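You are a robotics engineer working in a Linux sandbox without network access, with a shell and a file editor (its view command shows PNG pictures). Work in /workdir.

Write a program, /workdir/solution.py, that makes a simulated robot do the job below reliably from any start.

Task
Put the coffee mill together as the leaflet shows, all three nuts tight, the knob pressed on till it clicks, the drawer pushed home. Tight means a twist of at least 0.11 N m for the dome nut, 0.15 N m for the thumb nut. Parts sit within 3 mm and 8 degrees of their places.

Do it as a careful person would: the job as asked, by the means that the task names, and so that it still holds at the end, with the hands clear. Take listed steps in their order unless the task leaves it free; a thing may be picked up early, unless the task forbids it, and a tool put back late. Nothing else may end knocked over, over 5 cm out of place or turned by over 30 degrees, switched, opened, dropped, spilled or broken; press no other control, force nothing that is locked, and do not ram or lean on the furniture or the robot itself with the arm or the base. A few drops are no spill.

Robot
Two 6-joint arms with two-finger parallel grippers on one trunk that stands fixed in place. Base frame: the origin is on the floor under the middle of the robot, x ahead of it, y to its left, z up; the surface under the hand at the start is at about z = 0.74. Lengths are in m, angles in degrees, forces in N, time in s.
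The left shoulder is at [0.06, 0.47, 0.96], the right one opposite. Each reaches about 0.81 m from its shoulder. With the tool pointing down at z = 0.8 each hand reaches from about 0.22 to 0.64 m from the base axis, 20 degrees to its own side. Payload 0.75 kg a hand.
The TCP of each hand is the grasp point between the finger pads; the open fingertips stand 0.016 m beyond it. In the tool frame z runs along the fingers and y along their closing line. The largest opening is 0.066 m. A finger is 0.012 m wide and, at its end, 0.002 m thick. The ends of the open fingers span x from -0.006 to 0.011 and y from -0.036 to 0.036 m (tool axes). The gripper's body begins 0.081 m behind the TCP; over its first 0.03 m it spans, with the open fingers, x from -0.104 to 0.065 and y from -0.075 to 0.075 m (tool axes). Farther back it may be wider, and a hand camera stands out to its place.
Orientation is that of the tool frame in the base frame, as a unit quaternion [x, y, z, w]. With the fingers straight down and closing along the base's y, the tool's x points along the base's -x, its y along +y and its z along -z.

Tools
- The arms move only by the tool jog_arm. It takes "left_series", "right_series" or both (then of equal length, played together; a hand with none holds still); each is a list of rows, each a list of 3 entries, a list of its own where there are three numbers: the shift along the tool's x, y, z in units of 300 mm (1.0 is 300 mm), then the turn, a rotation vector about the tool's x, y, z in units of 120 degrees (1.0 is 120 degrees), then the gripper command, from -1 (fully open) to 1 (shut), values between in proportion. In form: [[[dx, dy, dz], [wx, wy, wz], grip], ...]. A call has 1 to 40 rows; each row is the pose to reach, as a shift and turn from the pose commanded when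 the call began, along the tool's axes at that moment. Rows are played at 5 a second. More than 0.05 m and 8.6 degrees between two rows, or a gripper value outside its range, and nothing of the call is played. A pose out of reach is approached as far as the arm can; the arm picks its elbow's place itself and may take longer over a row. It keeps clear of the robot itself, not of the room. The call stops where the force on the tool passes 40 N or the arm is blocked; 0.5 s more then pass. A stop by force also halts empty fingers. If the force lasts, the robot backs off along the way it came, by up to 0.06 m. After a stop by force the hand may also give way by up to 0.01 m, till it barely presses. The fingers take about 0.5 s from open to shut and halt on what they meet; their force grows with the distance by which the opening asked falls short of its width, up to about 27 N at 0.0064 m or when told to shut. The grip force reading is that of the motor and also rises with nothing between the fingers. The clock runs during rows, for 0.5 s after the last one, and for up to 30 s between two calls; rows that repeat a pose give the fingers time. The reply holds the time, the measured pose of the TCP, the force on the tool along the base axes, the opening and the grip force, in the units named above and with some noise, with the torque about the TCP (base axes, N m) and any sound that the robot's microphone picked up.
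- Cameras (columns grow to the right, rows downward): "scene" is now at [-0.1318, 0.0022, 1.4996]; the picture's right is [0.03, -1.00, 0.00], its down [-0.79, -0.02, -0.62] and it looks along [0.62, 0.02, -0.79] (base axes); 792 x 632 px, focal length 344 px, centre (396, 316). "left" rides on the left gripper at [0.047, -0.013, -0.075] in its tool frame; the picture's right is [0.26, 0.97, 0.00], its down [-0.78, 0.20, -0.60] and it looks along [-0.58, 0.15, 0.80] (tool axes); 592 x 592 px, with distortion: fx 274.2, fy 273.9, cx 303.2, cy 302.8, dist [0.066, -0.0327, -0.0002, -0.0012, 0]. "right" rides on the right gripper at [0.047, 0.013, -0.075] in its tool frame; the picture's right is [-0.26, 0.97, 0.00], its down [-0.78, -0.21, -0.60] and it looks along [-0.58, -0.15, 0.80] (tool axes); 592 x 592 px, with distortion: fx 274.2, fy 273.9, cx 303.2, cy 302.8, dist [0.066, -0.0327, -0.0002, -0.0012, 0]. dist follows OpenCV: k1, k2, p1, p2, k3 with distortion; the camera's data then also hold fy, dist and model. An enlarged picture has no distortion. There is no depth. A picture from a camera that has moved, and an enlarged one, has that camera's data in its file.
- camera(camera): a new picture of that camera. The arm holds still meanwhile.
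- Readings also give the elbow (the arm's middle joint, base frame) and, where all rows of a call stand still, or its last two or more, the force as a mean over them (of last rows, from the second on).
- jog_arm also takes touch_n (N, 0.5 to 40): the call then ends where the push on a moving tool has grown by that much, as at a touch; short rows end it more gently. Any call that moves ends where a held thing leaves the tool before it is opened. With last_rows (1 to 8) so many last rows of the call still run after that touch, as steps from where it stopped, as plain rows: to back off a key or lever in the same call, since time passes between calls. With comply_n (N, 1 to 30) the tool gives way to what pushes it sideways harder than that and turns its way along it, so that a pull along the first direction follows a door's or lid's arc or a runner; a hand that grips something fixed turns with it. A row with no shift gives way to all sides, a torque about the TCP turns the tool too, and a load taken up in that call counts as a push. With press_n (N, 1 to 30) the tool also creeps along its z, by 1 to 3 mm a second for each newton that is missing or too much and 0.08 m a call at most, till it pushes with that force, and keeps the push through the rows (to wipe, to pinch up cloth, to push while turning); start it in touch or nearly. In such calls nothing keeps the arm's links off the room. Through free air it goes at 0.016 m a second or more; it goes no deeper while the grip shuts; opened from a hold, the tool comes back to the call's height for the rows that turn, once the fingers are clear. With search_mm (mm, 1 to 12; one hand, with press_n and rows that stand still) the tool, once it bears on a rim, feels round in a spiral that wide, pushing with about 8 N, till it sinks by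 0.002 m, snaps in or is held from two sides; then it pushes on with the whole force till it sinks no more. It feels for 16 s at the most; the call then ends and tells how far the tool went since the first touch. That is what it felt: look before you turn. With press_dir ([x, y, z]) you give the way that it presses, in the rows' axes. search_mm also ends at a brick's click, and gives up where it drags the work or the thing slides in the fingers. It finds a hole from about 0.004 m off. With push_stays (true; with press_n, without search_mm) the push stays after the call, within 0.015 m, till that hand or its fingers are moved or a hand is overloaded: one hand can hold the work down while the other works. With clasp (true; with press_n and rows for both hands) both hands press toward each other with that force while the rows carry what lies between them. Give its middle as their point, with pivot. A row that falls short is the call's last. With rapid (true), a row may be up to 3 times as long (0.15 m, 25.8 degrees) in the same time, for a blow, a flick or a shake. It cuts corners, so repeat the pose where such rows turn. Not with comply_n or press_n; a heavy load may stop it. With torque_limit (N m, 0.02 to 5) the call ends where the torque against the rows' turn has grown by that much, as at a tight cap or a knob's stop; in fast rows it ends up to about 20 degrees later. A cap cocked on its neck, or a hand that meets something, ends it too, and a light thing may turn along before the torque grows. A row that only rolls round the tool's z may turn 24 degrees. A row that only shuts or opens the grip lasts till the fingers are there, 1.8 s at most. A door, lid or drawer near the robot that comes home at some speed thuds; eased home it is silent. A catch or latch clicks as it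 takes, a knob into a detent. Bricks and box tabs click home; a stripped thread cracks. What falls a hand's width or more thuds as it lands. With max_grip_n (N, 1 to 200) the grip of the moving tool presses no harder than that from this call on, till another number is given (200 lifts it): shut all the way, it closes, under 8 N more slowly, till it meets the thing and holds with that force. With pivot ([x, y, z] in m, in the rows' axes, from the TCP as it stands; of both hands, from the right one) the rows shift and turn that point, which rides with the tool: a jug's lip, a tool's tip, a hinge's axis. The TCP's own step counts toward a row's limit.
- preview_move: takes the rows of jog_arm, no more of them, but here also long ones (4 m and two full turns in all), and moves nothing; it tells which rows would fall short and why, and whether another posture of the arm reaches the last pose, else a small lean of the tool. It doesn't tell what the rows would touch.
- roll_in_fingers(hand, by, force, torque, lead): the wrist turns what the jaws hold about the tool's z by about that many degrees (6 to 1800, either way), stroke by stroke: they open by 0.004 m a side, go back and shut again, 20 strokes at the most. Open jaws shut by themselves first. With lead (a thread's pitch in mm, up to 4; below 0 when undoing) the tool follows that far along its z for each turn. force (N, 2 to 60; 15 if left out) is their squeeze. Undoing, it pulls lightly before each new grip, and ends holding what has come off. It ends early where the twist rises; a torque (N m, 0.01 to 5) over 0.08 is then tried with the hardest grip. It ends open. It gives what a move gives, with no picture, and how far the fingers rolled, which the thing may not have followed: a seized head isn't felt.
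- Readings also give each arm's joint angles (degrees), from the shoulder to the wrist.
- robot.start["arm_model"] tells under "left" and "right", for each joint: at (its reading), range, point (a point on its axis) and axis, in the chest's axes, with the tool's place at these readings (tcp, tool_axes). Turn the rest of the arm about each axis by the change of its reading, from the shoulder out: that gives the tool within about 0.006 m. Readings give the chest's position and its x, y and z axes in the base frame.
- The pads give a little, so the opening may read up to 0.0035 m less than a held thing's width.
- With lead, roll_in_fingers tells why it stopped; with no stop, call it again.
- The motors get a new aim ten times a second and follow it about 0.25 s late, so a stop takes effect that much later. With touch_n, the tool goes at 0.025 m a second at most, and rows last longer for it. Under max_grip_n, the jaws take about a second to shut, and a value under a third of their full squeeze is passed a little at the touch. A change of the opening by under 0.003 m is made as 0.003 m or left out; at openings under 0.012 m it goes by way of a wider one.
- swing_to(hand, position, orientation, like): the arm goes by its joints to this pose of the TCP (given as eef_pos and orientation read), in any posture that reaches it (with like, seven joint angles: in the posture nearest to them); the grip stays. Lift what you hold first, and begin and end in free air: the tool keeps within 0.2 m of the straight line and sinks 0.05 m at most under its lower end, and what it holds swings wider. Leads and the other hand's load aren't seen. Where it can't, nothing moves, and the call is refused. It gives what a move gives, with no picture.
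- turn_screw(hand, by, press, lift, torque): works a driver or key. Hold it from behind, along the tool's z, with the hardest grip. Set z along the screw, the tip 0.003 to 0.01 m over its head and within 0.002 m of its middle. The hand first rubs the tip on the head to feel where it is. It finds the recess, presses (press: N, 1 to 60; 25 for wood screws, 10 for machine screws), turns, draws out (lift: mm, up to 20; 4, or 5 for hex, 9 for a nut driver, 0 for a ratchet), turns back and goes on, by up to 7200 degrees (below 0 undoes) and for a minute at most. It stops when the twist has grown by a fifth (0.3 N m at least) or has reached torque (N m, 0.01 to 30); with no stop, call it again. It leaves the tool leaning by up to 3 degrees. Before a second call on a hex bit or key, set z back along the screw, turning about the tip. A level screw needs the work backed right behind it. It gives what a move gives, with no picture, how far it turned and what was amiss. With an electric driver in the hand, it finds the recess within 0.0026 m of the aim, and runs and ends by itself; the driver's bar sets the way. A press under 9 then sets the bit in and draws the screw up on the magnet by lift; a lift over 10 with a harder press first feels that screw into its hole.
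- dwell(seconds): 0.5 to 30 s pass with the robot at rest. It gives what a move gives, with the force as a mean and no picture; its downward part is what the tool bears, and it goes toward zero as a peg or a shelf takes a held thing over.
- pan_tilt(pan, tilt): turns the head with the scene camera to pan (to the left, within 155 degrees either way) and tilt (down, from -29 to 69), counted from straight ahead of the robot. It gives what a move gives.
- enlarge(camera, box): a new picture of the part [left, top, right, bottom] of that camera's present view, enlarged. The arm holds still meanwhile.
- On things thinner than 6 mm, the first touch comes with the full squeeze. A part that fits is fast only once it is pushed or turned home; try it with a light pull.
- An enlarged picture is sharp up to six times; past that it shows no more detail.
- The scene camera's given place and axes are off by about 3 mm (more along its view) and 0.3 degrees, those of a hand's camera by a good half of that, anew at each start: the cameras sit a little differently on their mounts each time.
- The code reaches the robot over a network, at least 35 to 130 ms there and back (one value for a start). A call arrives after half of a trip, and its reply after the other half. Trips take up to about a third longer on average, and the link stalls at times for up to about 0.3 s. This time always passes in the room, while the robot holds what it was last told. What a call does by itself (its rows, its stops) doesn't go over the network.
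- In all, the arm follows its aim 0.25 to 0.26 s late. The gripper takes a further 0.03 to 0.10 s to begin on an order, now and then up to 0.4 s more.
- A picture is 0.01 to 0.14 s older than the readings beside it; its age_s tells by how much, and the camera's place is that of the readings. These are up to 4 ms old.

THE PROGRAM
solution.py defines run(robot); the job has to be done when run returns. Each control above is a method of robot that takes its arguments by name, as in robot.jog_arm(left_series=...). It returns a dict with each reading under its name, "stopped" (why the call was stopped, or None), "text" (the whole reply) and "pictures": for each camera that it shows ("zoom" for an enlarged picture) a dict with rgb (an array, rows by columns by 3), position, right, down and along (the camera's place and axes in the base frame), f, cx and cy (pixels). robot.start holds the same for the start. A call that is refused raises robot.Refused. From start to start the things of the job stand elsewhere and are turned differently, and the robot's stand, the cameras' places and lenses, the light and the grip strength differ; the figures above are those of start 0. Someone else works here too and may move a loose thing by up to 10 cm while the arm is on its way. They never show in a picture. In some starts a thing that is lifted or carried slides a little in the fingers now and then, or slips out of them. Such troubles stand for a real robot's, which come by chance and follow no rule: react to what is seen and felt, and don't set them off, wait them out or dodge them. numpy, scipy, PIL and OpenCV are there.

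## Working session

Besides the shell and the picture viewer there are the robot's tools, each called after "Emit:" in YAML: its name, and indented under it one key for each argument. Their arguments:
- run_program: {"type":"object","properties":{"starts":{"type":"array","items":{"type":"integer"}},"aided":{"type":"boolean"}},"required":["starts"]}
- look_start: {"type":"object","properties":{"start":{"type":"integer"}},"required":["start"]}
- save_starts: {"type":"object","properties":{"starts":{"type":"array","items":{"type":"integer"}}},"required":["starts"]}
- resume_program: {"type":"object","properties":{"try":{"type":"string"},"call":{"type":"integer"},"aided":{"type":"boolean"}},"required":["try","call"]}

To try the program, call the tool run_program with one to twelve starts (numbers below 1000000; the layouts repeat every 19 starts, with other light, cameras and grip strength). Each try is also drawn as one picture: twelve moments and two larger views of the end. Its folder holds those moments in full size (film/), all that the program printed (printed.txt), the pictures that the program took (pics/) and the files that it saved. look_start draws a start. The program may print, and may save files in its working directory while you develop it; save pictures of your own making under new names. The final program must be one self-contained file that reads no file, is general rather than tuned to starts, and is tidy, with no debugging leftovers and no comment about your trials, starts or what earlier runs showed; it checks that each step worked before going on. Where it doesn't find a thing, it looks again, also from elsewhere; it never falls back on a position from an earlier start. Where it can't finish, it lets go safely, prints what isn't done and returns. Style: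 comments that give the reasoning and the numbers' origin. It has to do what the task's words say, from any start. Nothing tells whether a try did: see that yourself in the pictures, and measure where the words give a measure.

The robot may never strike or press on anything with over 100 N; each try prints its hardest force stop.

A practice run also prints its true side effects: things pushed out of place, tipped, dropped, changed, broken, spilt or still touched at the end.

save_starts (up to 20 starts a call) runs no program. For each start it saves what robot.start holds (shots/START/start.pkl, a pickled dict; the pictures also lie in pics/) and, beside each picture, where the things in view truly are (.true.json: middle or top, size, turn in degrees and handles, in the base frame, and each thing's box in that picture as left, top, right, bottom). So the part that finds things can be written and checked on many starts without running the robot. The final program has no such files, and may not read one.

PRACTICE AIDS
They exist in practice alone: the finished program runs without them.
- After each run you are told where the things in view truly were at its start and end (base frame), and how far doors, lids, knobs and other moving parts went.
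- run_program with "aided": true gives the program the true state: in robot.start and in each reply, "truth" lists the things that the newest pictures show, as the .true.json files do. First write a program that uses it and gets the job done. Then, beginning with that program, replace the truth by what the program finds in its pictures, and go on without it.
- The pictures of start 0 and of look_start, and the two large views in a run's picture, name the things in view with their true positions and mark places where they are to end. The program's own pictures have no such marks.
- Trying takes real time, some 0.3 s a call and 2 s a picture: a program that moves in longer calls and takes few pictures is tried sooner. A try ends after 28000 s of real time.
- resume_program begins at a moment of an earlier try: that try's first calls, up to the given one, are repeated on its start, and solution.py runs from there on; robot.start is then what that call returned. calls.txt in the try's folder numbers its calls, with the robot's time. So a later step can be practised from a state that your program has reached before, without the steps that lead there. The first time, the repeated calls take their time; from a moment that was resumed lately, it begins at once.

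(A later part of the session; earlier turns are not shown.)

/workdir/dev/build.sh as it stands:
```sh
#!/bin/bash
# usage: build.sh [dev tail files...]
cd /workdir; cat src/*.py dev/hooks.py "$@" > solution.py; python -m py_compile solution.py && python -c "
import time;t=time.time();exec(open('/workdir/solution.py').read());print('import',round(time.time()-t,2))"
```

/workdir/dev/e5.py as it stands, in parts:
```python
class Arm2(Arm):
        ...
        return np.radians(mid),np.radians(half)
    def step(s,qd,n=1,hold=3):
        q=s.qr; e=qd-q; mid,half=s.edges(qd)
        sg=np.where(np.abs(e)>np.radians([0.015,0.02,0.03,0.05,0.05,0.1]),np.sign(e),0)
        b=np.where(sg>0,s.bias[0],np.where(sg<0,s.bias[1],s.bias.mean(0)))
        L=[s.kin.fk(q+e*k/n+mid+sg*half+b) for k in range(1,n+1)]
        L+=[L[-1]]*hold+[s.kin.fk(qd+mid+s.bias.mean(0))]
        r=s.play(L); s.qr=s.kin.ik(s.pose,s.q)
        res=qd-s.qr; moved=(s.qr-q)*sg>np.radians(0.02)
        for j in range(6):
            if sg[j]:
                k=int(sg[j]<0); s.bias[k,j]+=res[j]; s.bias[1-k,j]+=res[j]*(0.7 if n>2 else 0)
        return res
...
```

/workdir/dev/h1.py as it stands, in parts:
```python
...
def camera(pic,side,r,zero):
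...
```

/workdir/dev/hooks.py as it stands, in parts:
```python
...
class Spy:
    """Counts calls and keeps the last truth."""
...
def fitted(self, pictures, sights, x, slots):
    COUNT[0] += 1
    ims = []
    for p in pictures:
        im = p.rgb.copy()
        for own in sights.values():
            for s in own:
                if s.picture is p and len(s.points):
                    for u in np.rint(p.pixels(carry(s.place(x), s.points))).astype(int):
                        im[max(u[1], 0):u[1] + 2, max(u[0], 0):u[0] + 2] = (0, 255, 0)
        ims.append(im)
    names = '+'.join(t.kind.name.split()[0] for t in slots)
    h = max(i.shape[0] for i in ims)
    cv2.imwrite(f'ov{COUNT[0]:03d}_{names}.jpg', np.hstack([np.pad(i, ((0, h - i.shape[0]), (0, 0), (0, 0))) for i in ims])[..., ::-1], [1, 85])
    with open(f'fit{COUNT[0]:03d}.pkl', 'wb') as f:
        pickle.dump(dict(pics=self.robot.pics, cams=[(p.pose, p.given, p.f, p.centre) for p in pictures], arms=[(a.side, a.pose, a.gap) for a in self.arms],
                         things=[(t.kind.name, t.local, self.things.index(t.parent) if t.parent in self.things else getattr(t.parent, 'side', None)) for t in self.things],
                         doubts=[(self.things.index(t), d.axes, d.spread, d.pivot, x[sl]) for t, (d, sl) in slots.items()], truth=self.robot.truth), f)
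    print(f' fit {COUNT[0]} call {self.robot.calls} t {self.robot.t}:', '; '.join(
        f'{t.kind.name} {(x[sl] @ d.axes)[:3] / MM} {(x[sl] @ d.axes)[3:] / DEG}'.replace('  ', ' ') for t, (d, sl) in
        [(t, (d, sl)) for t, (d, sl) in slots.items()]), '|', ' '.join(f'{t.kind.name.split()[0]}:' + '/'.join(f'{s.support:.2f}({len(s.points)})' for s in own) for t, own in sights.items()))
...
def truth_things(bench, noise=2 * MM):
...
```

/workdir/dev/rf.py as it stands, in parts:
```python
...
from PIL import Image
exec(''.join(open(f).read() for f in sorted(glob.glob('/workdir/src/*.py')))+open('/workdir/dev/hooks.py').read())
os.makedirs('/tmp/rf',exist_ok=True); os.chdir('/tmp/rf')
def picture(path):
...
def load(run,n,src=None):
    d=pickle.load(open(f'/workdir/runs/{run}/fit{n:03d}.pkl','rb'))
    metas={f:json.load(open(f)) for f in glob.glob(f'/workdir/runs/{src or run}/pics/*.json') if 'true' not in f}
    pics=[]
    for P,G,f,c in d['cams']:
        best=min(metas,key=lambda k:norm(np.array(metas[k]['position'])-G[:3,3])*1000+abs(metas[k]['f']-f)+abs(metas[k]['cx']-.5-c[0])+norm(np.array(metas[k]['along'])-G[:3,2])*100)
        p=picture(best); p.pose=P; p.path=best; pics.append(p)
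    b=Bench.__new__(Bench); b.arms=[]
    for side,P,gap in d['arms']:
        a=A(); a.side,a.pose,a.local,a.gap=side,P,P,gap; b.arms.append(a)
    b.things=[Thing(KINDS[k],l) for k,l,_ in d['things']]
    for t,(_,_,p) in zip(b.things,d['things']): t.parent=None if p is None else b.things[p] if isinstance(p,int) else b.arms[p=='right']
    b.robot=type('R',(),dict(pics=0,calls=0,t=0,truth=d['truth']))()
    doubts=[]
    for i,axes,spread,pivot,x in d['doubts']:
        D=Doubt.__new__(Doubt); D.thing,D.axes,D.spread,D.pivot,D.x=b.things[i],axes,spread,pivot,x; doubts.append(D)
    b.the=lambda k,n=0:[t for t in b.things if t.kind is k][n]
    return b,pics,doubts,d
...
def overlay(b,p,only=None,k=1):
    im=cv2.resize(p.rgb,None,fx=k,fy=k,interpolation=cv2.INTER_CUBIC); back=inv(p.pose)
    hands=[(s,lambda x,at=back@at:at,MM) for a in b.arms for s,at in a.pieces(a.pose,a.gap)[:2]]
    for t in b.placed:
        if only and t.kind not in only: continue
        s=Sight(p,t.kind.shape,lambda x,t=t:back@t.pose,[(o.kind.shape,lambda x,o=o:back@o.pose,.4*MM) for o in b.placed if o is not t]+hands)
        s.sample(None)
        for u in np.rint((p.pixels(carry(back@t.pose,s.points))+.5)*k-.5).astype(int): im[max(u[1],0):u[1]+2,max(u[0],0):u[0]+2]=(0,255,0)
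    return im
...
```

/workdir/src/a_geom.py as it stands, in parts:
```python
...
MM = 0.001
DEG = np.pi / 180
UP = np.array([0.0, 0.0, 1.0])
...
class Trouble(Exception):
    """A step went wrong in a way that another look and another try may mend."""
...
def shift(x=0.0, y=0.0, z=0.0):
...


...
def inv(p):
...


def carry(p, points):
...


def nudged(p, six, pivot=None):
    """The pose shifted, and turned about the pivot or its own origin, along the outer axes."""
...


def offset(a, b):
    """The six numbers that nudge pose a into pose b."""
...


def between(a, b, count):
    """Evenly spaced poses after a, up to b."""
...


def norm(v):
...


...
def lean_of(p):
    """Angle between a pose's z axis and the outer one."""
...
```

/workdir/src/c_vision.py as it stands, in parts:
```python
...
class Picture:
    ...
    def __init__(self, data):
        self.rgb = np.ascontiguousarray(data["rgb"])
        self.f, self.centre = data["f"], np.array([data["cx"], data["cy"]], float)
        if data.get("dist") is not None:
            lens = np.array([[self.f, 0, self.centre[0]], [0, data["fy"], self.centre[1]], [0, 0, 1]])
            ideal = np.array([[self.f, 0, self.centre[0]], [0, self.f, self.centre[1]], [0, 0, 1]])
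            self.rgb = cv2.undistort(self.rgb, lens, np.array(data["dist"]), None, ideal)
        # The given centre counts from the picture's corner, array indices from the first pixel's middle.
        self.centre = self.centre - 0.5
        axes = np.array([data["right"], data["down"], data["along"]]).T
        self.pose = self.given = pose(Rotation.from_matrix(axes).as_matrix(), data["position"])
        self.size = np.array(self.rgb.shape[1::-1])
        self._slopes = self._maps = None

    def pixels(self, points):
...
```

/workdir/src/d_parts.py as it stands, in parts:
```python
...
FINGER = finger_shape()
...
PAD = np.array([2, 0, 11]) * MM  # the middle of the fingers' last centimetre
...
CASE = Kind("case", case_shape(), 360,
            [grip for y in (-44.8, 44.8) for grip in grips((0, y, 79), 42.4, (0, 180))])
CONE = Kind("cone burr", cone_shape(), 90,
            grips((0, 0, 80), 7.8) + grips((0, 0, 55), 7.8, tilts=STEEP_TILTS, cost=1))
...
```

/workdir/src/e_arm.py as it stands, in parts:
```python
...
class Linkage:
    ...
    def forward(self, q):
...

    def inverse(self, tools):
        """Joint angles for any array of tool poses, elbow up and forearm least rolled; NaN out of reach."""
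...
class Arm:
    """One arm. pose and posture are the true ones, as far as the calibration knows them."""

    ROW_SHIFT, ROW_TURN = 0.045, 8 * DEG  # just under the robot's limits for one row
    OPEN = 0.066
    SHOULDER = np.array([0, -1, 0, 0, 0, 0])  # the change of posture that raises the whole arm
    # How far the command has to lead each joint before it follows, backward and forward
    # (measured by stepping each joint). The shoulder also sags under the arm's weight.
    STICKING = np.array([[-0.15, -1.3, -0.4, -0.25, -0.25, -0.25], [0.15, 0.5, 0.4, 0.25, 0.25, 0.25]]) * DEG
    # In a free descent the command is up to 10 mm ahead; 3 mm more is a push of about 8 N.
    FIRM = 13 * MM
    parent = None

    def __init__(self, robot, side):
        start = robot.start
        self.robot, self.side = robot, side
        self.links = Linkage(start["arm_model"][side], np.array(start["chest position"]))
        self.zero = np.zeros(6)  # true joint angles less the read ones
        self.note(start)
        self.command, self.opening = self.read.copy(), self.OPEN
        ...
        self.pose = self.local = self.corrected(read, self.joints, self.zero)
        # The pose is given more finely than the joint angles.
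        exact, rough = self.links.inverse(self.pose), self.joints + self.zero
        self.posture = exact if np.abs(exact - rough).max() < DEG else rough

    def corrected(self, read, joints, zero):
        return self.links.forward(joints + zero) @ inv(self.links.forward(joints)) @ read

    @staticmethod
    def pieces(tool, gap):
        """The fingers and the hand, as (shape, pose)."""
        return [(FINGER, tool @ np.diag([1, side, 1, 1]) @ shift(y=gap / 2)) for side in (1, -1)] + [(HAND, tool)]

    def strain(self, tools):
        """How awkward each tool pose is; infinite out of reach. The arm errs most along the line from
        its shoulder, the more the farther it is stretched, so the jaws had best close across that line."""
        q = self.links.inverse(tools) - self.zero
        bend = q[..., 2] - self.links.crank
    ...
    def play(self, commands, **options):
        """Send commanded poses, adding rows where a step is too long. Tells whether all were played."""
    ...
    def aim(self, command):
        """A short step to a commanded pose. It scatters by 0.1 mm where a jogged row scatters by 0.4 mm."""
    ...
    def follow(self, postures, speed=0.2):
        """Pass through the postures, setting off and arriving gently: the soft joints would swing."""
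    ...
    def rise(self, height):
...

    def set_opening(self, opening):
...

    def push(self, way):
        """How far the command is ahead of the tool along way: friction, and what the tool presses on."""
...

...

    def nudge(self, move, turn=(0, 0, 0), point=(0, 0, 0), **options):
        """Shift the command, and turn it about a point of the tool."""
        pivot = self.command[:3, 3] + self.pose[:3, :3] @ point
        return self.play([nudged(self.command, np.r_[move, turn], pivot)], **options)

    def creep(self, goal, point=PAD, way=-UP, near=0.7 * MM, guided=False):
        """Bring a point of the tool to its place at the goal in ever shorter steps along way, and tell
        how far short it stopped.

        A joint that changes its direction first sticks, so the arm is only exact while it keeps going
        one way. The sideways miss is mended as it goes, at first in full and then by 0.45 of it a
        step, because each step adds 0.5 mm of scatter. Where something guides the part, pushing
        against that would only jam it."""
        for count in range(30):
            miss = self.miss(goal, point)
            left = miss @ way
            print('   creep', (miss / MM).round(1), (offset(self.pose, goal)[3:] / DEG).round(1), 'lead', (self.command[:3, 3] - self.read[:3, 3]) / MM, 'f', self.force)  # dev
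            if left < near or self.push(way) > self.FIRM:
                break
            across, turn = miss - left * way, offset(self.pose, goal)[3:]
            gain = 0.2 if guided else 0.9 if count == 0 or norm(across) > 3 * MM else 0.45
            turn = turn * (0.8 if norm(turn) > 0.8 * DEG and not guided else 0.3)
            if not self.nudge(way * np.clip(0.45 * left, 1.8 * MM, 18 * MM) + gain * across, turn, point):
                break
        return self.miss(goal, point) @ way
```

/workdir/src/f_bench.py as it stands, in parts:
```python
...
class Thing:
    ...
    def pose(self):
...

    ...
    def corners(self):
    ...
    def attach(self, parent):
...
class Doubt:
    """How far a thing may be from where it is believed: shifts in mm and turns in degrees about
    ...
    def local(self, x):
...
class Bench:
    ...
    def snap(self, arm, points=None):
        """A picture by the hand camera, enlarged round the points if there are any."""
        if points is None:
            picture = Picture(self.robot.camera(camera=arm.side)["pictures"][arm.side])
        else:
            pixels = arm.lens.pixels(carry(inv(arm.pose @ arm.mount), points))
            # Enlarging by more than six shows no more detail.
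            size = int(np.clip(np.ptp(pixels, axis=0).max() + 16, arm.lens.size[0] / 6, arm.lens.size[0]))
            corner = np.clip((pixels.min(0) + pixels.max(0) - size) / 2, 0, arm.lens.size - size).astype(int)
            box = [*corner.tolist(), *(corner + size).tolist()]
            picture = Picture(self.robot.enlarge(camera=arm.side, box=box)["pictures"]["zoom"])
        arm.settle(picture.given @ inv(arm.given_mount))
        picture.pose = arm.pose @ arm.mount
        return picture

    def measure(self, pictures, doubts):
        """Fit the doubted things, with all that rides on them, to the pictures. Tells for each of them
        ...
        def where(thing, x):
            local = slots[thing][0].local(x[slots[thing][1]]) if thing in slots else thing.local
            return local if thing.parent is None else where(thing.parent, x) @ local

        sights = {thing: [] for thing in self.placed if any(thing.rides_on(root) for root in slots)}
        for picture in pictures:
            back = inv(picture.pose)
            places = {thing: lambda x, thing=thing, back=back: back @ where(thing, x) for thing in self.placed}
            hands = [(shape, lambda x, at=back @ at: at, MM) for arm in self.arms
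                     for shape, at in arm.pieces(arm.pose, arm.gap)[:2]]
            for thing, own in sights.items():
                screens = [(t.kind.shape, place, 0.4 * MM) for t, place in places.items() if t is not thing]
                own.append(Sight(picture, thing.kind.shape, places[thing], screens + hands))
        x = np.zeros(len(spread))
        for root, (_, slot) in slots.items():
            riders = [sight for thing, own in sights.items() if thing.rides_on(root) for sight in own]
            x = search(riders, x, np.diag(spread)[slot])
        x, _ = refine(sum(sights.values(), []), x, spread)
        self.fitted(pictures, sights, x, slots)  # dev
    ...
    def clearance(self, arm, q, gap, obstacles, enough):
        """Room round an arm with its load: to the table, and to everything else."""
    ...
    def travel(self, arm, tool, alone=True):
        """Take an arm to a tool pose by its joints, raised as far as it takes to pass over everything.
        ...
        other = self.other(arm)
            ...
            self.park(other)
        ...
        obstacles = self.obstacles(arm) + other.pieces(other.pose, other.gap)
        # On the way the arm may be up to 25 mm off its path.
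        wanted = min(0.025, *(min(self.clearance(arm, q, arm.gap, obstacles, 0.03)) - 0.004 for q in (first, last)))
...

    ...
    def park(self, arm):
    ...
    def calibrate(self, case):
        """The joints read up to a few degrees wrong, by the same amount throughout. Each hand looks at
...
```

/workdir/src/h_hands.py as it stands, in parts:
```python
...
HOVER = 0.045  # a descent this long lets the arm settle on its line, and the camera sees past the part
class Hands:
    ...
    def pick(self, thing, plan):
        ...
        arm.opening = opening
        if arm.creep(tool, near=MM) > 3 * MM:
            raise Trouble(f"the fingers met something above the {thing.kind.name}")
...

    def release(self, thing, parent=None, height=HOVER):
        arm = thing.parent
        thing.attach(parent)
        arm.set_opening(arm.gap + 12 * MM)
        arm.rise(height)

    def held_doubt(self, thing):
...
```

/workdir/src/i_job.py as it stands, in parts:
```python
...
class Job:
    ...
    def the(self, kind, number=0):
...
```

```bash
cd /workdir
python - <<'E'
def sub(f,a,b):
    s=open(f).read(); assert s.count(a)==1,(f,a,s.count(a)); open(f,'w').write(s.replace(a,b))
s=open('src/e_arm.py').read()
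a=s.index('    def creep')
s=s[:a]+'''    def step(self, move, turn, point):
        """A short step of a point of the tool. A joint that turns back first sticks. The shoulder sticks
        for up to 2 degrees, so it waits instead, and the wrist makes up for it by a slight tilt. The waist
        sticks for 0.1 degrees either way, which is added."""
        here, changes = self.links.forward(self.posture), self.posture + 1e-4 * np.eye(6)
        rates = np.array([offset(here @ shift(*point), self.links.forward(q) @ shift(*point)) for q in changes]).T / 1e-4
        # 0.1 mm off the place counts as much as 0.5 degrees of tilt.
        weights = np.repeat([1 / (0.1 * MM), 1 / (0.5 * DEG)], 3)
        rates, wanted = rates * weights[:, None], np.r_[move, turn] * weights
        change = np.linalg.solve(rates, wanted)
        if change[1] < 0 and move[2] < -0.5 * MM:
            change = np.linalg.lstsq(rates * (1 + self.SHOULDER), wanted, rcond=None)[0]
        command, way = self.links.inverse(self.command), np.sign(change[0])
        slack = max(0.08 * DEG - way * (command - self.links.inverse(self.read))[0], 0)
        change[0] += way * slack * min(abs(change[0]) / (0.03 * DEG), 1)
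        return self.aim(self.links.forward(command + change))

    def creep(self, goal, point=PAD, way=-UP, fine=18 * MM, pace=2 * MM, gain=0.5, exact=np.inf):
        """Bring a point of the tool to its place at the goal along way, and tell how far short it stopped.

        The arm is only exact while it keeps going one way in even steps, so the last, fine part of the
        way goes at that pace. Each step mends a share (gain) of the sideways miss. On the last 3 mm the
        steps shorten while that miss is more than exact."""
        lefts = []
        for count in range(80):
            miss = self.miss(goal, point)
            left = miss @ way
            across, turn = miss - left * way, offset(self.pose, goal)[3:]
            print('   creep', (miss / MM).round(1), (offset(self.pose, goal)[3:] / DEG).round(1), 'lead', (self.command[:3, 3] - self.read[:3, 3]) / MM, 'f', self.force)  # dev
            waiting = left < 3 * MM and norm(across) > exact and left > -MM
            if left < 0.4 * pace and not waiting:
                break
            lefts.append((left, self.push(way)))
            # Something is in the way when the command has run 4 mm further ahead while the tool stood still.
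            if self.force @ -way > self.FIRM and any(
                    old - left < 1.2 * MM and lefts[-1][1] - push > 2.5 * MM for old, push in lefts[-5:]):
                break
            if left > fine + 6 * MM:
                move = way * min(left - fine, 18 * MM) + 0.9 * across
                pivot = self.command[:3, 3] + self.pose[:3, :3] @ point
                moved = self.play(between(self.command, nudged(self.command, np.r_[move, 0.8 * turn], pivot), 2))
            else:
                moved = self.step(way * (0.6 * MM if waiting else pace) + gain * across, 0.8 * gain * turn, point)
            if not moved:
                break
        return self.miss(goal, point) @ way
'''
s=s.replace('''    # In a free descent the command is up to 10 mm ahead; 3 mm more is a push of about 8 N.
    FIRM = 13 * MM
''','''    FIRM = 8  # N; in a free descent the joints' friction alone reads as 4 to 7 N
''')
s=s.replace("Something is in the way when the command has run 4 mm further ahead while the tool stood still.","Something is in the way when the command runs ahead while the tool stands still.")
a=s.index('    def nudge'); b=s.index('    def step')
s=s[:a]+s[b:]
open('src/e_arm.py','w').write(s)

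sub('src/f_bench.py','''        picture.pose = arm.pose @ arm.mount
''','''        picture.pose, picture.fingers = arm.pose @ arm.mount, arm.pieces(arm.pose, arm.gap)[:2]
''')
sub('src/f_bench.py','''            hands = [(shape, lambda x, at=back @ at: at, MM) for arm in self.arms
                     for shape, at in arm.pieces(arm.pose, arm.gap)[:2]]
''','''            hands = [(shape, lambda x, at=back @ at: at, 0.3 * MM) for shape, at in picture.fingers]
''')
sub('src/c_vision.py','''        self._slopes = self._maps = None
''','''        self.fingers, self._slopes, self._maps = [], None, None
''')
s=open('src/f_bench.py').read()
a=s.index('        # On the way the arm may be up'); b=s.index('    @staticmethod\n    def parking')
s=s[:a]+'''
        def leg(a, b, wanted):
            path = np.linspace(a, b, int(np.abs((b - a) * [1, 1, 1, 0.5, 0.5, 0.25]).max() / DEG / 3) + 2)
            return list(path[1:]) if all(room(q) > wanted for q in path) else None

        def room(q):
            return min(self.clearance(arm, q, arm.gap, obstacles, 0.03))

        # On the way across, the arm may be up to 20 mm off its path.
        for wanted in (0.025, 0.012):
            for rises in sorted(product((0, 8, 16, 26), (4, 10, 18, 26)), key=sum):
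                a, b = first + arm.SHOULDER * rises[0] * DEG, last + arm.SHOULDER * rises[1] * DEG
                legs = [leg(a, b, wanted)]
                if legs[0]:
                    legs = [leg(first, a, min(wanted, room(first) - 0.004)), *legs, leg(b, last, min(wanted, room(last) - 0.004))]
                if all(legs):
                    return arm.follow(sum(legs, []))
        raise Trouble(f"no free way for the {arm.side} arm")

    def retreat(self, arm, least=0.02):
        """Go straight up till the hand and its load are well clear of everything."""
        obstacles = self.obstacles(arm)
        for height in np.arange(least, 0.17, 0.01):
            q = arm.links.inverse(shift(z=height) @ arm.pose)
            if np.isnan(q).any() or min(self.clearance(arm, q, arm.gap, obstacles, 0.02)) >= 0.02:
                break
        arm.rise(height)

'''+s[b:]
open('src/f_bench.py','w').write(s)

sub('src/h_hands.py','''    def release(self, thing, parent=None, height=HOVER):
        arm = thing.parent
        thing.attach(parent)
        arm.set_opening(arm.gap + 12 * MM)
        arm.rise(height)
''','''    def release(self, thing, parent=None):
        """Open as wide as there is room for, because the arm swings by 4 mm as it starts upward."""
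        arm = thing.parent
        thing.attach(parent)
        others = self.bench.obstacles(thing)
        arm.set_opening(arm.gap + next((spare for spare in (24 * MM, 16 * MM) if self.bench.clearance(
            arm, arm.posture, arm.gap + spare, others, 0.01)[1] > 3 * MM), 10 * MM))
        self.bench.retreat(arm, HOVER)
''')
sub('src/h_hands.py','arm.creep(tool, near=MM)','arm.creep(tool, fine=12 * MM, pace=2.5 * MM)')
sub('dev/hooks.py',"cams=[(p.pose, p.given, p.f, p.centre) for p in pictures]","cams=[(p.pose, p.given, p.f, p.centre) for p in pictures], fingers=[[at for _, at in p.fingers] for p in pictures]")
s=open('dev/rf.py').read()
s=s.replace("for P,G,f,c in d['cams']:","for i,(P,G,f,c) in enumerate(d['cams']):").replace("p.path=best;","p.path=best; p.fingers=[(FINGER,at) for at in d['fingers'][i]] if 'fingers' in d else [x for _,Q,g in d['arms'] for x in Arm.pieces(Q,g)[:2]];")
s=s.replace("[(s,lambda x,at=back@at:at,MM) for a in b.arms for s,at in a.pieces(a.pose,a.gap)[:2]]","[(s,lambda x,at=back@at:at,.3*MM) for s,at in p.fingers]")
open('dev/rf.py','w').write(s)
E
cat > dev/x5.py <<'E'


def run(robot):
    robot = Spy(robot)
    job = Job(robot); bench = job.bench; hands = job.hands
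    job.table = np.array([[-1, 0, .245], [1, 0, -.9], [0, 1, -.7], [0, -1, -.6]])
    for arm in bench.arms: bench.park(arm)
    robot.camera(camera='scene'); truth_things(bench, 0)
    bench.calibrate(job.the(CASE)); truth_things(bench, 0)
    for thing in [t for t in bench.things if t.kind.grips and t.kind not in (CASE, CONE)]:
        robot.camera(camera='scene') if False else None
        plan = hands.plan(thing, thing.pose, [thing.pose], limit=9)
        if plan is None: continue
        arm, grip = plan.arm, plan.grip; arm.opening = arm.OPEN
        print('#####', thing.kind.name, arm.side, 'tilt', 180 - lean_of(thing.pose @ grip.tool) / DEG)
        try:
            margin = np.array(list(product((-1, 1), (-1, 1), (0,)))) * 0.008
            box = lambda: (thing.corners[:, None] + margin).reshape(-1, 3)
            turning = thing.kind.period or lean_of(thing.pose) > 30 * DEG
            doubt = lambda s: Doubt(thing, (s, s, 2), (0.5, 0.5, 5 if turning else 0), thing.corners.mean(0))
            bench.travel(arm, shift(z=.07) @ thing.pose @ grip.tool)
            pics = [bench.snap(arm, box())]
            if bench.measure(pics, [doubt(5)])[thing] < .4: continue
            arm.creep(shift(z=.025) @ thing.pose @ grip.tool, fine=0); pics.append(bench.snap(arm, box())); bench.measure(pics, [doubt(1.5)])
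            tool = thing.pose @ grip.tool
            arm.opening = hands.room(arm, tool, grip.width, HOVER, bench.obstacles(), least=-2 * MM)
            arm.creep(tool); pics.append(bench.snap(arm, box())); bench.measure(pics, [doubt(1)])
            print('  before', carry(inv(arm.pose) @ thing.pose @ grip.tool, PAD) / MM)
            arm.set_opening(0); rest = thing.local; thing.attach(arm); print('  gap', arm.gap / MM, grip.width / MM)
            bench.measure([bench.snap(arm, box())], [Doubt(thing, 2, (1, 2, 5 if turning else 0), PAD)])
            arm.rise(.04)
            bench.measure([bench.snap(arm, box())], [Doubt(thing, 1, (1, 2, 3 if turning else 0), PAD)])
            arm.creep(shift(z=-2 * MM) @ rest @ inv(thing.local), thing.local[:3, 3]); hands.release(thing); thing.local = rest
        except Trouble as e:
            print('trouble', e)
E
dev/build.sh dev/x5.py
```

```text
import 0.89
```

Emit:
run_program:
  starts: [8,1]
  aided: true

```text
start 8: the program ran to its end; ended at 476 s after 434 calls; force stops 0; side effects: none; picture: runs/026_start8/film.png
truly, at the start (base frame, m): mill case middle [0.427, 0.036, 0.786], turned -2.0 degrees; cone burr middle [0.426, 0.439, 0.796], turned -79.0 degrees; ring burr middle [0.329, 0.29, 0.751], turned -37.0 degrees; bean hopper middle [0.535, -0.197, 0.759], turned 170.0 degrees; shaft bush middle [0.555, 0.45, 0.749], turned -99.0 degrees; thrust collar middle [0.331, -0.296, 0.744], turned -112.0 degrees; mill crank middle [0.324, -0.089, 0.752], turned 25.0 degrees; grounds drawer middle [0.507, 0.215, 0.76], turned 117.0 degrees; thumb nut middle [0.368, 0.413, 0.751], turned -153.0 degrees; thumb nut middle [0.404, -0.184, 0.751], turned -144.0 degrees; dome nut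 middle [0.328, -0.415, 0.748], turned -48.0 degrees; crank knob middle [0.5, -0.427, 0.753], turned -70.0 degrees; parts block middle [0.5, 0.39, 0.752], turned -90.0 degrees
truly, at the end (base frame, m): mill case middle [0.427, 0.036, 0.786], turned -2.0 degrees; cone burr middle [0.426, 0.439, 0.796], turned -79.0 degrees; ring burr middle [0.329, 0.289, 0.751], turned -36.0 degrees; bean hopper middle [0.535, -0.196, 0.759], turned 169.0 degrees; shaft bush middle [0.557, 0.45, 0.749], turned -100.0 degrees; burr spring middle [0.509, 0.508, 0.748], turned -128.0 degrees; thrust collar middle [0.29, -0.332, 0.744], turned -113.0 degrees; mill crank middle [0.324, -0.088, 0.752], turned 25.0 degrees; grounds drawer middle [0.507, 0.216, 0.76], turned 117.0 degrees; thumb nut middle [0.365, 0.414, 0.751], turned -153.0 degrees; thumb nut middle [0.405, -0.184, 0.751], turned -144.0 degrees; dome nut middle [0.328, -0.415, 0.748], turned -48.0 degrees; crank knob middle [0.5, -0.427, 0.753], turned -19.0 degrees; parts block middle [0.5, 0.39, 0.752], turned -90.0 degrees
 | spring:0.80(228)/0.67(234)
   creep [ -2.    0.1 -24.4] [-0.   0.3  0. ] lead [ 1.1 -0.7  1.9] f [2.5 0.6 5.1]
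   creep [ -0.    0.3 -18.7] [ 0. -0. -0.] lead [ 1.2 -0.4  1.2] f [2.4 0.7 5.5]
   creep [  0.5   0.5 -16.1] [ 0.  -0.3 -0. ] lead [1.7 0.5 1.8] f [-0.5 -1.   4.8]
   creep [  0.5   0.6 -14.3] [ 0.  -0.1 -0. ] lead [1.9 0.9 1.6] f [1.3 0.  6. ]
   creep [  0.6   0.3 -12.3] [ 0.  -0.3 -0. ] lead [2.3 0.9 1.6] f [-0.8 -0.1  4.4]
   creep [ -1.2   0.2 -10.8] [-0.   0.3  0.1] lead [0.9 1.  1.1] f [ 2.6 -1.4  4.7]
   creep [-0.4  0.2 -8.5] [-0.   0.3  0.1] lead [1.1 1.1 1.4] f [ 3.3 -1.2  5.2]
   creep [ 0.9  0.5 -5.2] [ 0. -0. -0.] lead [2.1 1.5 2.7] f [-5.5 -1.   3.6]
   creep [ 2.2  0.2 -2.9] [ 0.  -0.3 -0. ] lead [3.8 1.5 3. ] f [-9.8 -0.9  3.9]
   creep [3.1 0.4 0.3] [ 0.2 -0.7 -0. ] lead [5.7 1.7 4.2] f [-11.9  -1.7   5.6]
 fit 59 call 413 t 454.7: spring [-0.3 -0.2 1. ] [-0.2 -0.3 0. ] | spring:0.80(228)/0.68(234)/0.62(245)
  before [-0.5 -0.5  9.4]
  gap 14.3 14.6
 fit 60 call 415 t 456.4: spring [-0.8 1.1 0.9] [-0.2 -0.2 0. ] | spring:0.80(153)
 fit 61 call 417 t 458.6: spring [0.1 0. 0.1] [-0.4 -1.8 0. ] | spring:0.68(151)
   creep [  5.1  -0.9 -29.4] [-0.6  0.1  0.1] lead [10.6  1.1 23. ] f [-1.7  0.1 -8.8]
   creep [ -3.4  -0.6 -33.7] [-0.5  1.6 -0. ] lead [7.3 0.7 7.4] f [-10.8  -1.2   1.4]
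   creep [ -3.4   1.1 -22.2] [ 0.   1.2 -0. ] lead [4.5 1.8 3.2] f [-11.8  -2.1   3.9]
   creep [ -2.4   0.5 -19.8] [ 0.   0.9 -0. ] lead [3.9 1.7 3.6] f [-7.7 -1.8  2.7]
   creep [ -0.9   0.1 -17.1] [0.2 0.3 0.1] lead [4.1 1.6 4.3] f [-14.2  -2.2   2. ]
   creep [ -0.2   0.2 -15.6] [ 0.2  0.2 -0. ] lead [4.5 0.6 3.8] f [-8.6 -1.1  4.7]
   creep [ -0.2  -0.  -13.6] [0.2 0.2 0.1] lead [4.4 0.4 3.8] f [-7.8 -0.1  4.8]
   creep [ -1.4  -0.9 -13. ] [-0.   0.4  0.1] lead [ 3.3 -0.4  2.4] f [-3.9  0.6  5.7]
   creep [ -1.9  -0.1 -11.6] [-0.   0.5  0.1] lead [ 2.2 -0.1  1.8] f [-4.  -0.3  4.5]
   creep [ 0.3  0.1 -8.9] [-0.1 -0.1  0.1] lead [3.3 0.2 2.5] f [-4.6  0.1  3.8]
   creep [ 0.5 -0.1 -7.3] [-0.1 -0.2  0.1] lead [3.5 1.3 2.1] f [-3.3 -0.2  4. ]
   creep [ 1.5 -0.3 -4. ] [-0.1 -0.6 -0. ] lead [4.6 1.1 3.4] f [-10.4  -2.2   5.3]
   creep [ 1.  -0.4 -2.3] [-0.1 -0.4 -0. ] lead [4.8 0.9 3.1] f [-7.1 -0.2  4.5]
   creep [-2.3  0.2 -1.6] [ 0.1  0.4 -0.1] lead [2.3 1.1 1.8] f [-2.4 -0.3  4.6]
   creep [-2.9 -0.3 -0.9] [-0.1  0.7 -0.1] lead [0.7 0.7 0.5] f [ 4.  -0.1 10.3]
   creep [-2.9 -0.3 -0.9] [-0.1  0.7 -0.1] lead [-0.6  0.3 -1.5] f [ 4.  -0.3 10.1]

start 1: the program ran to its end; ended at 409 s after 380 calls; force stops 0; side effects: none; picture: runs/026_start1/film.png
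truly, at the start (base frame, m): mill case middle [0.374, 0.015, 0.786], turned 111.0 degrees; cone burr middle [0.433, 0.292, 0.796], turned -53.0 degrees; ring burr middle [0.575, 0.14, 0.751], turned 68.0 degrees; bean hopper middle [0.397, -0.265, 0.759], turned -110.0 degrees; shaft bush middle [0.503, 0.524, 0.749], turned -99.0 degrees; burr spring middle [0.321, 0.227, 0.748], turned 91.0 degrees; thrust collar middle [0.6, -0.22, 0.744], turned 178.0 degrees; mill crank middle [0.562, 0.029, 0.752], turned 112.0 degrees; grounds drawer middle [0.558, -0.081, 0.76], turned 72.0 degrees; thumb nut middle [0.504, 0.264, 0.751], turned -94.0 degrees; thumb nut middle [0.645, -0.183, 0.751], turned 68.0 degrees; dome nut middle [0.521, -0.275, 0.748], turned 28.0 degrees; crank knob middle [0.582, -0.418, 0.753], turned 148.0 degrees
truly, at the end (base frame, m): mill case middle [0.374, 0.015, 0.786], turned 111.0 degrees; cone burr middle [0.433, 0.292, 0.796], turned -53.0 degrees; ring burr middle [0.567, 0.218, 0.751], turned 69.0 degrees; bean hopper middle [0.397, -0.266, 0.759], turned -110.0 degrees; shaft bush middle [0.503, 0.524, 0.749], turned -105.0 degrees; burr spring middle [0.324, 0.226, 0.748], turned 91.0 degrees; thrust collar middle [0.601, -0.22, 0.744], turned 178.0 degrees; mill crank middle [0.562, 0.029, 0.752], turned 112.0 degrees; grounds drawer middle [0.558, -0.081, 0.76], turned 72.0 degrees; thumb nut middle [0.503, 0.265, 0.751], turned -94.0 degrees; thumb nut middle [0.646, -0.183, 0.751], turned 68.0 degrees; dome nut middle [0.522, -0.274, 0.748], turned 28.0 degrees; crank knob middle [0.58, -0.421, 0.753], turned -150.0 degrees; parts block middle [0.5, 0.39, 0.752], turned -90.0 degrees
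]
   creep [ 0.6  1.3 -6. ] [ 0.4 -0.   0.1] lead [2.8 0.3 3.5] f [ 0.5 -0.3  5. ]
   creep [ 0.9  1.3 -3.4] [ 0.3 -0.1  0.2] lead [3.4 1.2 4.1] f [-1.8 -1.2  4.1]
   creep [ 0.6 -0.5 -0.9] [-0.2  0.  -0.3] lead [3.5 0.5 4.6] f [-2.7 -0.4  4.2]
   creep [ 1.2 -0.6  1.7] [-0.1 -0.3 -0.3] lead [4.3 0.1 5.2] f [-6.4  0.4  5.1]
 fit 49 call 353 t 383.6: knob [-0.2 -0.7 -0.4] [0. 0.1 5.9] | knob:0.66(315)/0.65(315)/0.53(318)
  before [ 0.5 -0.9  9.6]
  gap 26.599999999999998 28.4
 fit 50 call 355 t 385.6: knob [ 0.2 -0.5 -0.7] [ 0.  0.8 -0.4] | knob:0.59(296)
 fit 51 call 357 t 387.9: knob [ 0.3 0. -0.3] [0. 0.8 0.1] | knob:0.58(308)
   creep [  7.   -0.1 -27.3] [-0.6 -3.5 -0.2] lead [10.8  0.9 30.6] f [-3.7 -0.5 -7. ]
   creep [ -2.5   0.8 -24.8] [-0.4 -0.1 -0.2] lead [ 7.8  2.  24.1] f [21.7  1.1 -4.2]
   creep [  0.4  -0.4 -18. ] [-0.1  0.3 -0.2] lead [ 8.5  1.5 24. ] f [20.3  1.3 -3.9]
   creep [ -0.2   0.5 -17.7] [0.3 0.4 0.3] lead [ 8.4  1.2 22.2] f [ 5.8  0.4 -4.6]
   creep [ -0.3   0.3 -17.9] [0.2 0.4 0.3] lead [ 8.4  0.9 20. ] f [ 8.   0.8 -2.9]
   creep [ -0.9   0.2 -18.2] [0.1 0.6 0.3] lead [ 7.8  0.8 17.6] f [ 6.5  0.4 -1.1]
   creep [ -0.9   0.4 -18.4] [ 0.1  0.6 -0.2] lead [ 7.4  0.9 15.3] f [-2.9  0.1 -0.2]
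   creep [ -1.6  -1.4 -19.7] [-0.4  0.6 -0.2] lead [ 6.3 -0.7 11.9] f [-9.9 -0.3  1.3]
   creep [ -1.6  -0.7 -19.7] [-0.4  0.6 -0.2] lead [ 5.6 -0.7  9.9] f [-5.4  1.1  1.5]
   creep [ -2.    0.6 -19.6] [ 0.1  0.7 -0.3] lead [4.4 0.7 7.8] f [-14.7  -1.7   1.9]
   creep [ -0.6   0.6 -18.4] [0.1 0.2 0.2] lead [4.8 1.3 7.1] f [-20.3  -2.2   1.2]
   creep [ -1.3   0.5 -18.3] [0.2 0.4 0.2] lead [3.9 1.7 5.1] f [-5.8 -1.1  4.4]
   creep [ -1.8   0.  -16.8] [0.1 0.5 0.2] lead [2.8 1.5 4.5] f [-0.7 -0.3  4.5]
   creep [ -1.5  -1.4 -15.1] [-0.2  0.4  0.2] lead [2.3 0.  4.2] f [-0.4  0.8  3.7]
   creep [ -0.9  -1.4 -13.8] [-0.2  0.3  0.2] lead [ 2.3 -1.1  3.5] f [ 1.7 -1.   4.2]
   creep [ -1.1  -1.2 -12.3] [-0.3  0.4  0.1] lead [ 1.6 -1.6  3. ] f [ 5.3 -0.1  4.6]
   creep [ 0.4  0.4 -8. ] [ 0.1 -0.2 -0. ] lead [ 2.6 -0.7  5.4] f [-10.5   0.    1.6]
   creep [ 1.1  0.8 -6.6] [ 0.2 -0.3 -0. ] lead [3.4 0.2 4.8] f [-7.5 -0.4  2.6]
   creep [ 2.1  0.6 -3.7] [ 0.2 -0.6 -0. ] lead [4.9 0.9 5.7] f [-12.2  -0.8   4.8]
   creep [ 0.1  0.4 -3.2] [ 0.1 -0.  -0.1] lead [3.9 0.9 4.1] f [-2.  -0.9  6. ]
   creep [-0.4  0.5 -2.7] [ 0.2  0.1 -0.1] lead [3.5 1.2 2.6] f [-5.2 -1.9  5.9]
   creep [-0.5  0.6 -2.6] [ 0.2  0.1 -0.1] lead [3.2 1.5 0.7] f [-10.4  -0.6   8.6]
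```

```bash
cd /workdir; for s in 8 1; do grep -v "creep\|calib" runs/026_start$s/printed.txt | sed -n '9,200p' | sed 's/ call [0-9]* t [0-9.]*//' | cut -c1-150; done
```

```text
##### ring burr left tilt 0.0
 fit 7: ring burr [ 1.8 -1.2 -4.8] [-0.1 0.3 0.5] | ring:0.86(400)
 fit 8: ring burr [-0.2 -0.1 1.5] [-0.1 0.1 0.1] | ring:0.67(400)/0.89(400)
 fit 9: ring burr [-0.  0.  0.1] [-0.  0.1 -0.1] | ring:0.65(400)/0.88(400)/0.54(400)
  before [ 0.2  0.6 11. ]
  gap 39.199999999999996 41.4
 fit 10: ring burr [-0.8 0.1 -1.3] [-0.2 0.2 -1.1] | ring:0.82(400)
 fit 11: ring burr [ 0.1 0.1 -0.1] [-0.4 -0.  1.4] | ring:0.90(400)
##### hopper right tilt 0.0
 fit 12: hopper [ 1.2 -0.  0.6] [ 0.1 -0.  0. ] | hopper:0.96(400)
 fit 13: hopper [ 0. -0.1 -0.1] [ 0.1 0.1 -0.1] | hopper:0.95(400)/0.86(400)
 fit 14: hopper [0. 0.1 0. ] [ 0.1 -0.1 -0. ] | hopper:0.96(400)/0.84(400)/0.53(400)
  before [ 2.7  0.1 19. ]
  gap 20.5 22.0
 fit 15: hopper [ 0. -1.5 0.1] [-0.2 0.2 1. ] | hopper:0.87(400)
 fit 16: hopper [-0.4 -0.1 0.2] [ 0.7 -1.1 5.9] | hopper:0.86(400)
##### bush left tilt 8.537736562175269e-07
 fit 17: bush [ 1.1 0.4 -0.2] [ 0.1 -0.1 0. ] | bush:0.88(287)
 fit 18: bush [ 0. -0.1 0. ] [ 0. -0.1 0. ] | bush:0.89(286)/0.85(286)
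 fit 19: bush [-0. -0.  0.1] [ 0. -0.1 0. ] | bush:0.88(286)/0.86(286)/0.90(294)
  before [ 0.9  0.5 10.7]
  gap 20.9 22.0
 fit 20: bush [-0.7 -0.2 -0.5] [-0.1 -0.4 0. ] | bush:0.95(238)
 fit 21: bush [-0. 0. 0.] [-0. -0.1 0. ] | bush:0.97(238)
##### collar right tilt 8.537736562175269e-07
 fit 22: collar [ 1. -1.1 1.1] [0. 0.1 0. ] | collar:0.65(360)
 fit 23: collar [-0. -0.  0.1] [0. 0.1 0. ] | collar:0.65(360)/0.00(363)
 fit 24: collar [ 0. 0. -0.] [0. 0.1 0. ] | collar:0.66(360)/0.00(363)/0.02(366)
  before [ 3.5 -0.5 11.1]
  gap 0.0 31.399999999999995
 fit 25: collar [-5.6 -0.6 -2.3] [-0.  0.7 0. ] | collar:0.03(67)
 fit 26: collar [-0.2 -0. -0.1] [-0.  0.2 0. ] | collar:0.02(63)
##### crank right tilt 0.0
 fit 27: crank [ 0.1 -0.9 1.2] [-0.2 0.  0.1] | crank:0.92(400)
 fit 28: crank [ 0.1 -0.4 0.2] [0. 0.3 0.1] | crank:0.92(400)/0.90(400)
 fit 29: crank [-0.1 -0.2 0.4] [0. 0.2 0. ] | crank:0.82(400)/0.89(400)/0.84(400)
  before [2.  0.4 9.4]
  gap 17.6 17.6
 fit 30: crank [-0.5 0.3 0.6] [-1. -0.2 0. ] | crank:0.91(398)
 fit 31: crank [-0.1 0.  0.1] [-0.2 -0.7 -0.2] | crank:0.93(398)
##### drawer left tilt 0.0
 fit 32: drawer [ 0.6 -0.3 -0. ] [-0.1 0.3 -0.6] | drawer:0.88(400)
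 fit 33: drawer [ 0. -0. -0.1] [-0.1 0.3 0. ] | drawer:0.86(400)/0.89(399)
 fit 34: drawer [ 0. -0. -0.] [-0.1 0.1 0. ] | drawer:0.85(400)/0.89(399)/0.88(397)
  before [ 1.  -2.3  5.9]
  gap 55.4 56.6
 fit 35: drawer [ 0.1 1.9 -0.6] [-0.4 0.1 -0.1] | drawer:0.87(394)
 fit 36: drawer [-0.  0.1 -0. ] [-0.4 -0.5 0.1] | drawer:0.85(394)
##### thumb nut left tilt 15.0
 fit 37: thumb nut [-0.6 0. -1.7] [0. 0. 0.] | thumb:0.91(255)
 fit 38: thumb nut [0. 0. 0.3] [ 0.1 -0.1 0. ] | thumb:0.87(255)/0.85(260)
 fit 39: thumb nut [-0. -0.1 0.3] [-0.2 0.1 0. ] | thumb:0.81(255)/0.79(259)/0.46(263)
  before [1.6 2.8 8.8]
  gap 19.599999999999998 20.9
 fit 40: thumb nut [ 0.2 0.3 -1. ] [-0.2 -0.3 0. ] | thumb:0.88(205)
 fit 41: thumb nut [ 0.1 0.1 -0.1] [-0.9 0.4 0. ] | thumb:0.86(207)
##### thumb nut right tilt 0.0
 fit 42: thumb nut [ 1.6 -0.8 -0.6] [0.2 0.2 0. ] | thumb:0.94(274)
 fit 43: thumb nut [-0. -0.1 0.4] [0. 0. 0.] | thumb:0.83(274)/0.81(278)
 fit 44: thumb nut [-0. -0.1 0.2] [0. 0.2 0. ] | thumb:0.72(274)/0.84(278)/0.84(294)
  before [ 3.7 -0.3 11.1]
  gap 19.8 20.9
 fit 45: thumb nut [ 0.2 -1.2 0.3] [0.1 0.4 0. ] | thumb:0.90(243)
 fit 46: thumb nut [ 0. -0. -0.] [0.1 0.1 0. ] | thumb:0.89(244)
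##### dome nut right tilt 15.0
 fit 47: dome nut [ 1.7 -0.8 -0.2] [0. 0. 0.] | dome:0.96(361)
 fit 48: dome nut [0.1 0.1 0.2] [ 0.1 -0.3 0. ] | dome:0.90(361)/0.96(361)
 fit 49: dome nut [ 0. -0. -0.] [ 0.1 -0.1 0. ] | dome:0.89(360)/0.96(361)/0.90(349)
  before [ 1.5  0.2 10.8]
  gap 22.9 24.0
 fit 50: dome nut [-0.  0.1 -0.2] [ 0.1 -0.2 0. ] | dome:0.89(300)
 fit 51: dome nut [-0. -0. 0.] [0.2 0. 0. ] | dome:0.90(303)
##### knob right tilt 8.999999999999972
 fit 52: knob [ 0.9 -0.1 2.3] [-0.2 -0.1 -3.5] | knob:0.60(334)
 fit 53: knob [0.2 0.1 0.6] [-0.5 -0.2 0.7] | knob:0.64(333)/0.62(336)
 fit 54: knob [-0.1 -0.3 -1.9] [-0.2 -0.1 -1. ] | knob:0.58(332)/0.56(335)/0.66(336)
  before [ 0.7  2.4 13.4]
  gap 26.4 28.4
 fit 55: knob [-0.2 0.2 -2.4] [ 0. -1.6 0.3] | knob:0.67(314)
 fit 56: knob [ 0.2 0.2 -0.5] [ 0.  0. -1.4] | knob:0.61(316)
##### spring left tilt 8.537736562175269e-07
 fit 57: spring [ 1.1 0.7 -0.8] [ 0. -0.2 0. ] | spring:0.77(228)
 fit 58: spring [-0.2 0.1 0.6] [-0. -0.1 0. ] | spring:0.80(228)/0.67(234)
 fit 59: spring [-0.3 -0.2 1. ] [-0.2 -0.3 0. ] | spring:0.80(228)/0.68(234)/0.62(245)
  before [-0.5 -0.5  9.4]
  gap 14.3 14.6
 fit 60: spring [-0.8 1.1 0.9] [-0.2 -0.2 0. ] | spring:0.80(153)
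 fit 61: spring [0.1 0. 0.1] [-0.4 -1.8 0. ] | spring:0.68(151)
##### ring burr left tilt 20.0
 fit 7: ring burr [ 6.8 0.9 -3.9] [ 0.1 0.2 -0.1] | ring:0.91(400)
 fit 8: ring burr [ 0.1 -0. -0.2] [ 0.1 -0.1 -0.2] | ring:0.91(400)/0.01(400)
 fit 9: ring burr [ 0. -0. -0.] [ 0. -0.  0.1] | ring:0.92(400)/0.01(400)/0.00(400)
  before [-0.6 -0.7 12.2]
  gap 0.0 41.4
 fit 10: ring burr [-3.6 -0.1 -1.7] [ 0.  1.1 -0.9] | ring:0.01(346)
 fit 11: ring burr [-0.5 0. -0.2] [0. 0.5 0.2] | ring:0.01(331)
##### hopper right tilt 0.0
 fit 12: hopper [5.1 0.7 1.4] [ 0. -0.1 0.3] | hopper:0.91(400)
 fit 13: hopper [ 0.3 0. -0.1] [-0. -0.1 0.2] | hopper:0.88(400)/0.82(400)
 fit 14: hopper [ 0.  0. -0.2] [-0.1 -0.1 -0. ] | hopper:0.88(400)/0.83(400)/0.88(400)
  before [-1.9  1.4 10.7]
  gap 20.2 22.0
 fit 15: hopper [-0.1 -1. -0.2] [ 0.  0.1 -0.9] | hopper:0.92(400)
 fit 16: hopper [-0.4 -0.2 0. ] [-0.5 -1. -1.7] | hopper:0.85(400)
##### bush left tilt 1.2074182791366184e-06
 fit 17: bush [ 3.3 1.8 -0.3] [ 0.2 -0.1 0. ] | bush:0.91(286)
 fit 18: bush [-0.1 -0.1 0.6] [ 0.1 -0.1 0. ] | bush:0.95(286)/0.90(287)
 fit 19: bush [ 0. -0. 0.] [0. 0. 0.] | bush:0.92(286)/0.90(287)/0.34(293)
  before [ 1.5  0.6 10.2]
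  gap 20.0 22.0
 fit 20: bush [-0.3 -0.1 0.3] [-0.1 0.2 0. ] | bush:0.97(210)
 fit 21: bush [-0.1 0.  0. ] [ 0. -0.4 0. ] | bush:0.97(210)
##### spring left tilt 8.537736562175269e-07
 fit 22: spring [4. 1.3 2.8] [-0.  0.1 0. ] | spring:0.76(229)
 fit 23: spring [ 0. -0.1 -0.2] [-0.1 0.  0. ] | spring:0.76(228)/0.82(233)
 fit 24: spring [-0.1 -0.2 -0.3] [0.1 0. 0. ] | spring:0.72(228)/0.70(233)/0.74(243)
  before [-0.5 -0.9 11.5]
  gap 14.3 14.6
 fit 25: spring [-0. -0.4 -1. ] [-0.2 -1.8 0. ] | spring:0.80(191)
 fit 26: spring [ 0.1 0. -0.2] [-0. -0.4 0. ] | spring:0.81(191)
##### collar right tilt 10.000000000000114
 fit 27: collar [5.3 1.3 1.6] [ 0.1 -0.  0. ] | collar:0.64(374)
 fit 28: collar [-0.  0.1 0.2] [0.1 0.2 0. ] | collar:0.62(373)/0.63(374)
 fit 29: collar [ 0.2 0.1 -0.4] [0.1 0.2 0. ] | collar:0.57(374)/0.62(373)/0.55(372)
  before [2.5 0.4 8.6]
  gap 30.8 31.399999999999995
 fit 30: collar [ 0.2 -1. -0.2] [0.1 0.2 0. ] | collar:0.61(326)
 fit 31: collar [-0.1 0.  0.1] [-0.1 -0.4 0. ] | collar:0.56(324)
##### thumb nut left tilt 0.0
 fit 32: thumb nut [ 4.7 1.8 -0.3] [0.1 0. 0. ] | thumb:0.93(278)
 fit 33: thumb nut [-0.  0.  0.3] [ 0. -0. 0.] | thumb:0.87(278)/0.84(279)
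 fit 34: thumb nut [-0.1 0.  0.4] [-0. -0. 0.] | thumb:0.79(278)/0.80(279)/0.80(299)
  before [ 3.6 -1.1  9.1]
  gap 19.4 20.9
 fit 35: thumb nut [-0.3 0.2 0.4] [-0.2 0.4 0. ] | thumb:0.89(225)
 fit 36: thumb nut [-0.1 0.  0.1] [-0.1 -0.1 0. ] | thumb:0.91(222)
##### thumb nut right tilt 30.0
 fit 37: thumb nut [ 7.2 2.6 -0.1] [ 0.2 -0.1 0. ] | thumb:0.96(339)
 fit 38: thumb nut [-0.1 0.1 0.1] [0.1 0. 0. ] | thumb:0.89(339)/0.88(347)
 fit 39: thumb nut [-0.7 -0.2 0.9] [ 0.2 -0.1 0. ] | thumb:0.81(337)/0.54(347)/0.58(344)
  before [1.9 0.5 9.3]
  gap 19.4 20.9
 fit 40: thumb nut [-0.4 -0.1 0.1] [0.2 0.3 0. ] | thumb:0.85(252)
 fit 41: thumb nut [-0.1 -0.  0.2] [ 0.1 -0.1 0. ] | thumb:0.88(252)
##### dome nut right tilt 0.0
 fit 42: dome nut [5.5 1.3 1.2] [ 0.1 -0.3 0. ] | dome:0.90(351)
 fit 43: dome nut [0. 0.1 0.1] [-0.1 -0.1 0. ] | dome:0.89(351)/0.85(340)
 fit 44: dome nut [ 0.1 0.2 -0.3] [ 0.1 -0.1 0. ] | dome:0.60(351)/0.91(340)/0.53(341)
  before [ 1.4  0.2 10.8]
  gap 23.099999999999998 24.0
 fit 45: dome nut [-0.1 -1.1 -0.2] [ 0.2 -0.3 0. ] | dome:0.82(290)
 fit 46: dome nut [-0.1 -0.  0.2] [ 0.1 -0.2 0. ] | dome:0.82(290)
##### knob right tilt 0.9999999999998863
 fit 47: knob [6.8 3.3 0.8] [-0.1 -0.1 -3.5] | knob:0.70(315)
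 fit 48: knob [-0.1 0.2 0.5] [-0.1 -0.2 0.5] | knob:0.67(315)/0.69(315)
 fit 49: knob [-0.2 -0.7 -0.4] [0. 0.1 5.9] | knob:0.66(315)/0.65(315)/0.53(318)
  before [ 0.5 -0.9  9.6]
  gap 26.599999999999998 28.4
 fit 50: knob [ 0.2 -0.5 -0.7] [ 0.  0.8 -0.4] | knob:0.59(296)
 fit 51: knob [ 0.3 0. -0.3] [0. 0.8 0.1] | knob:0.58(308)
```

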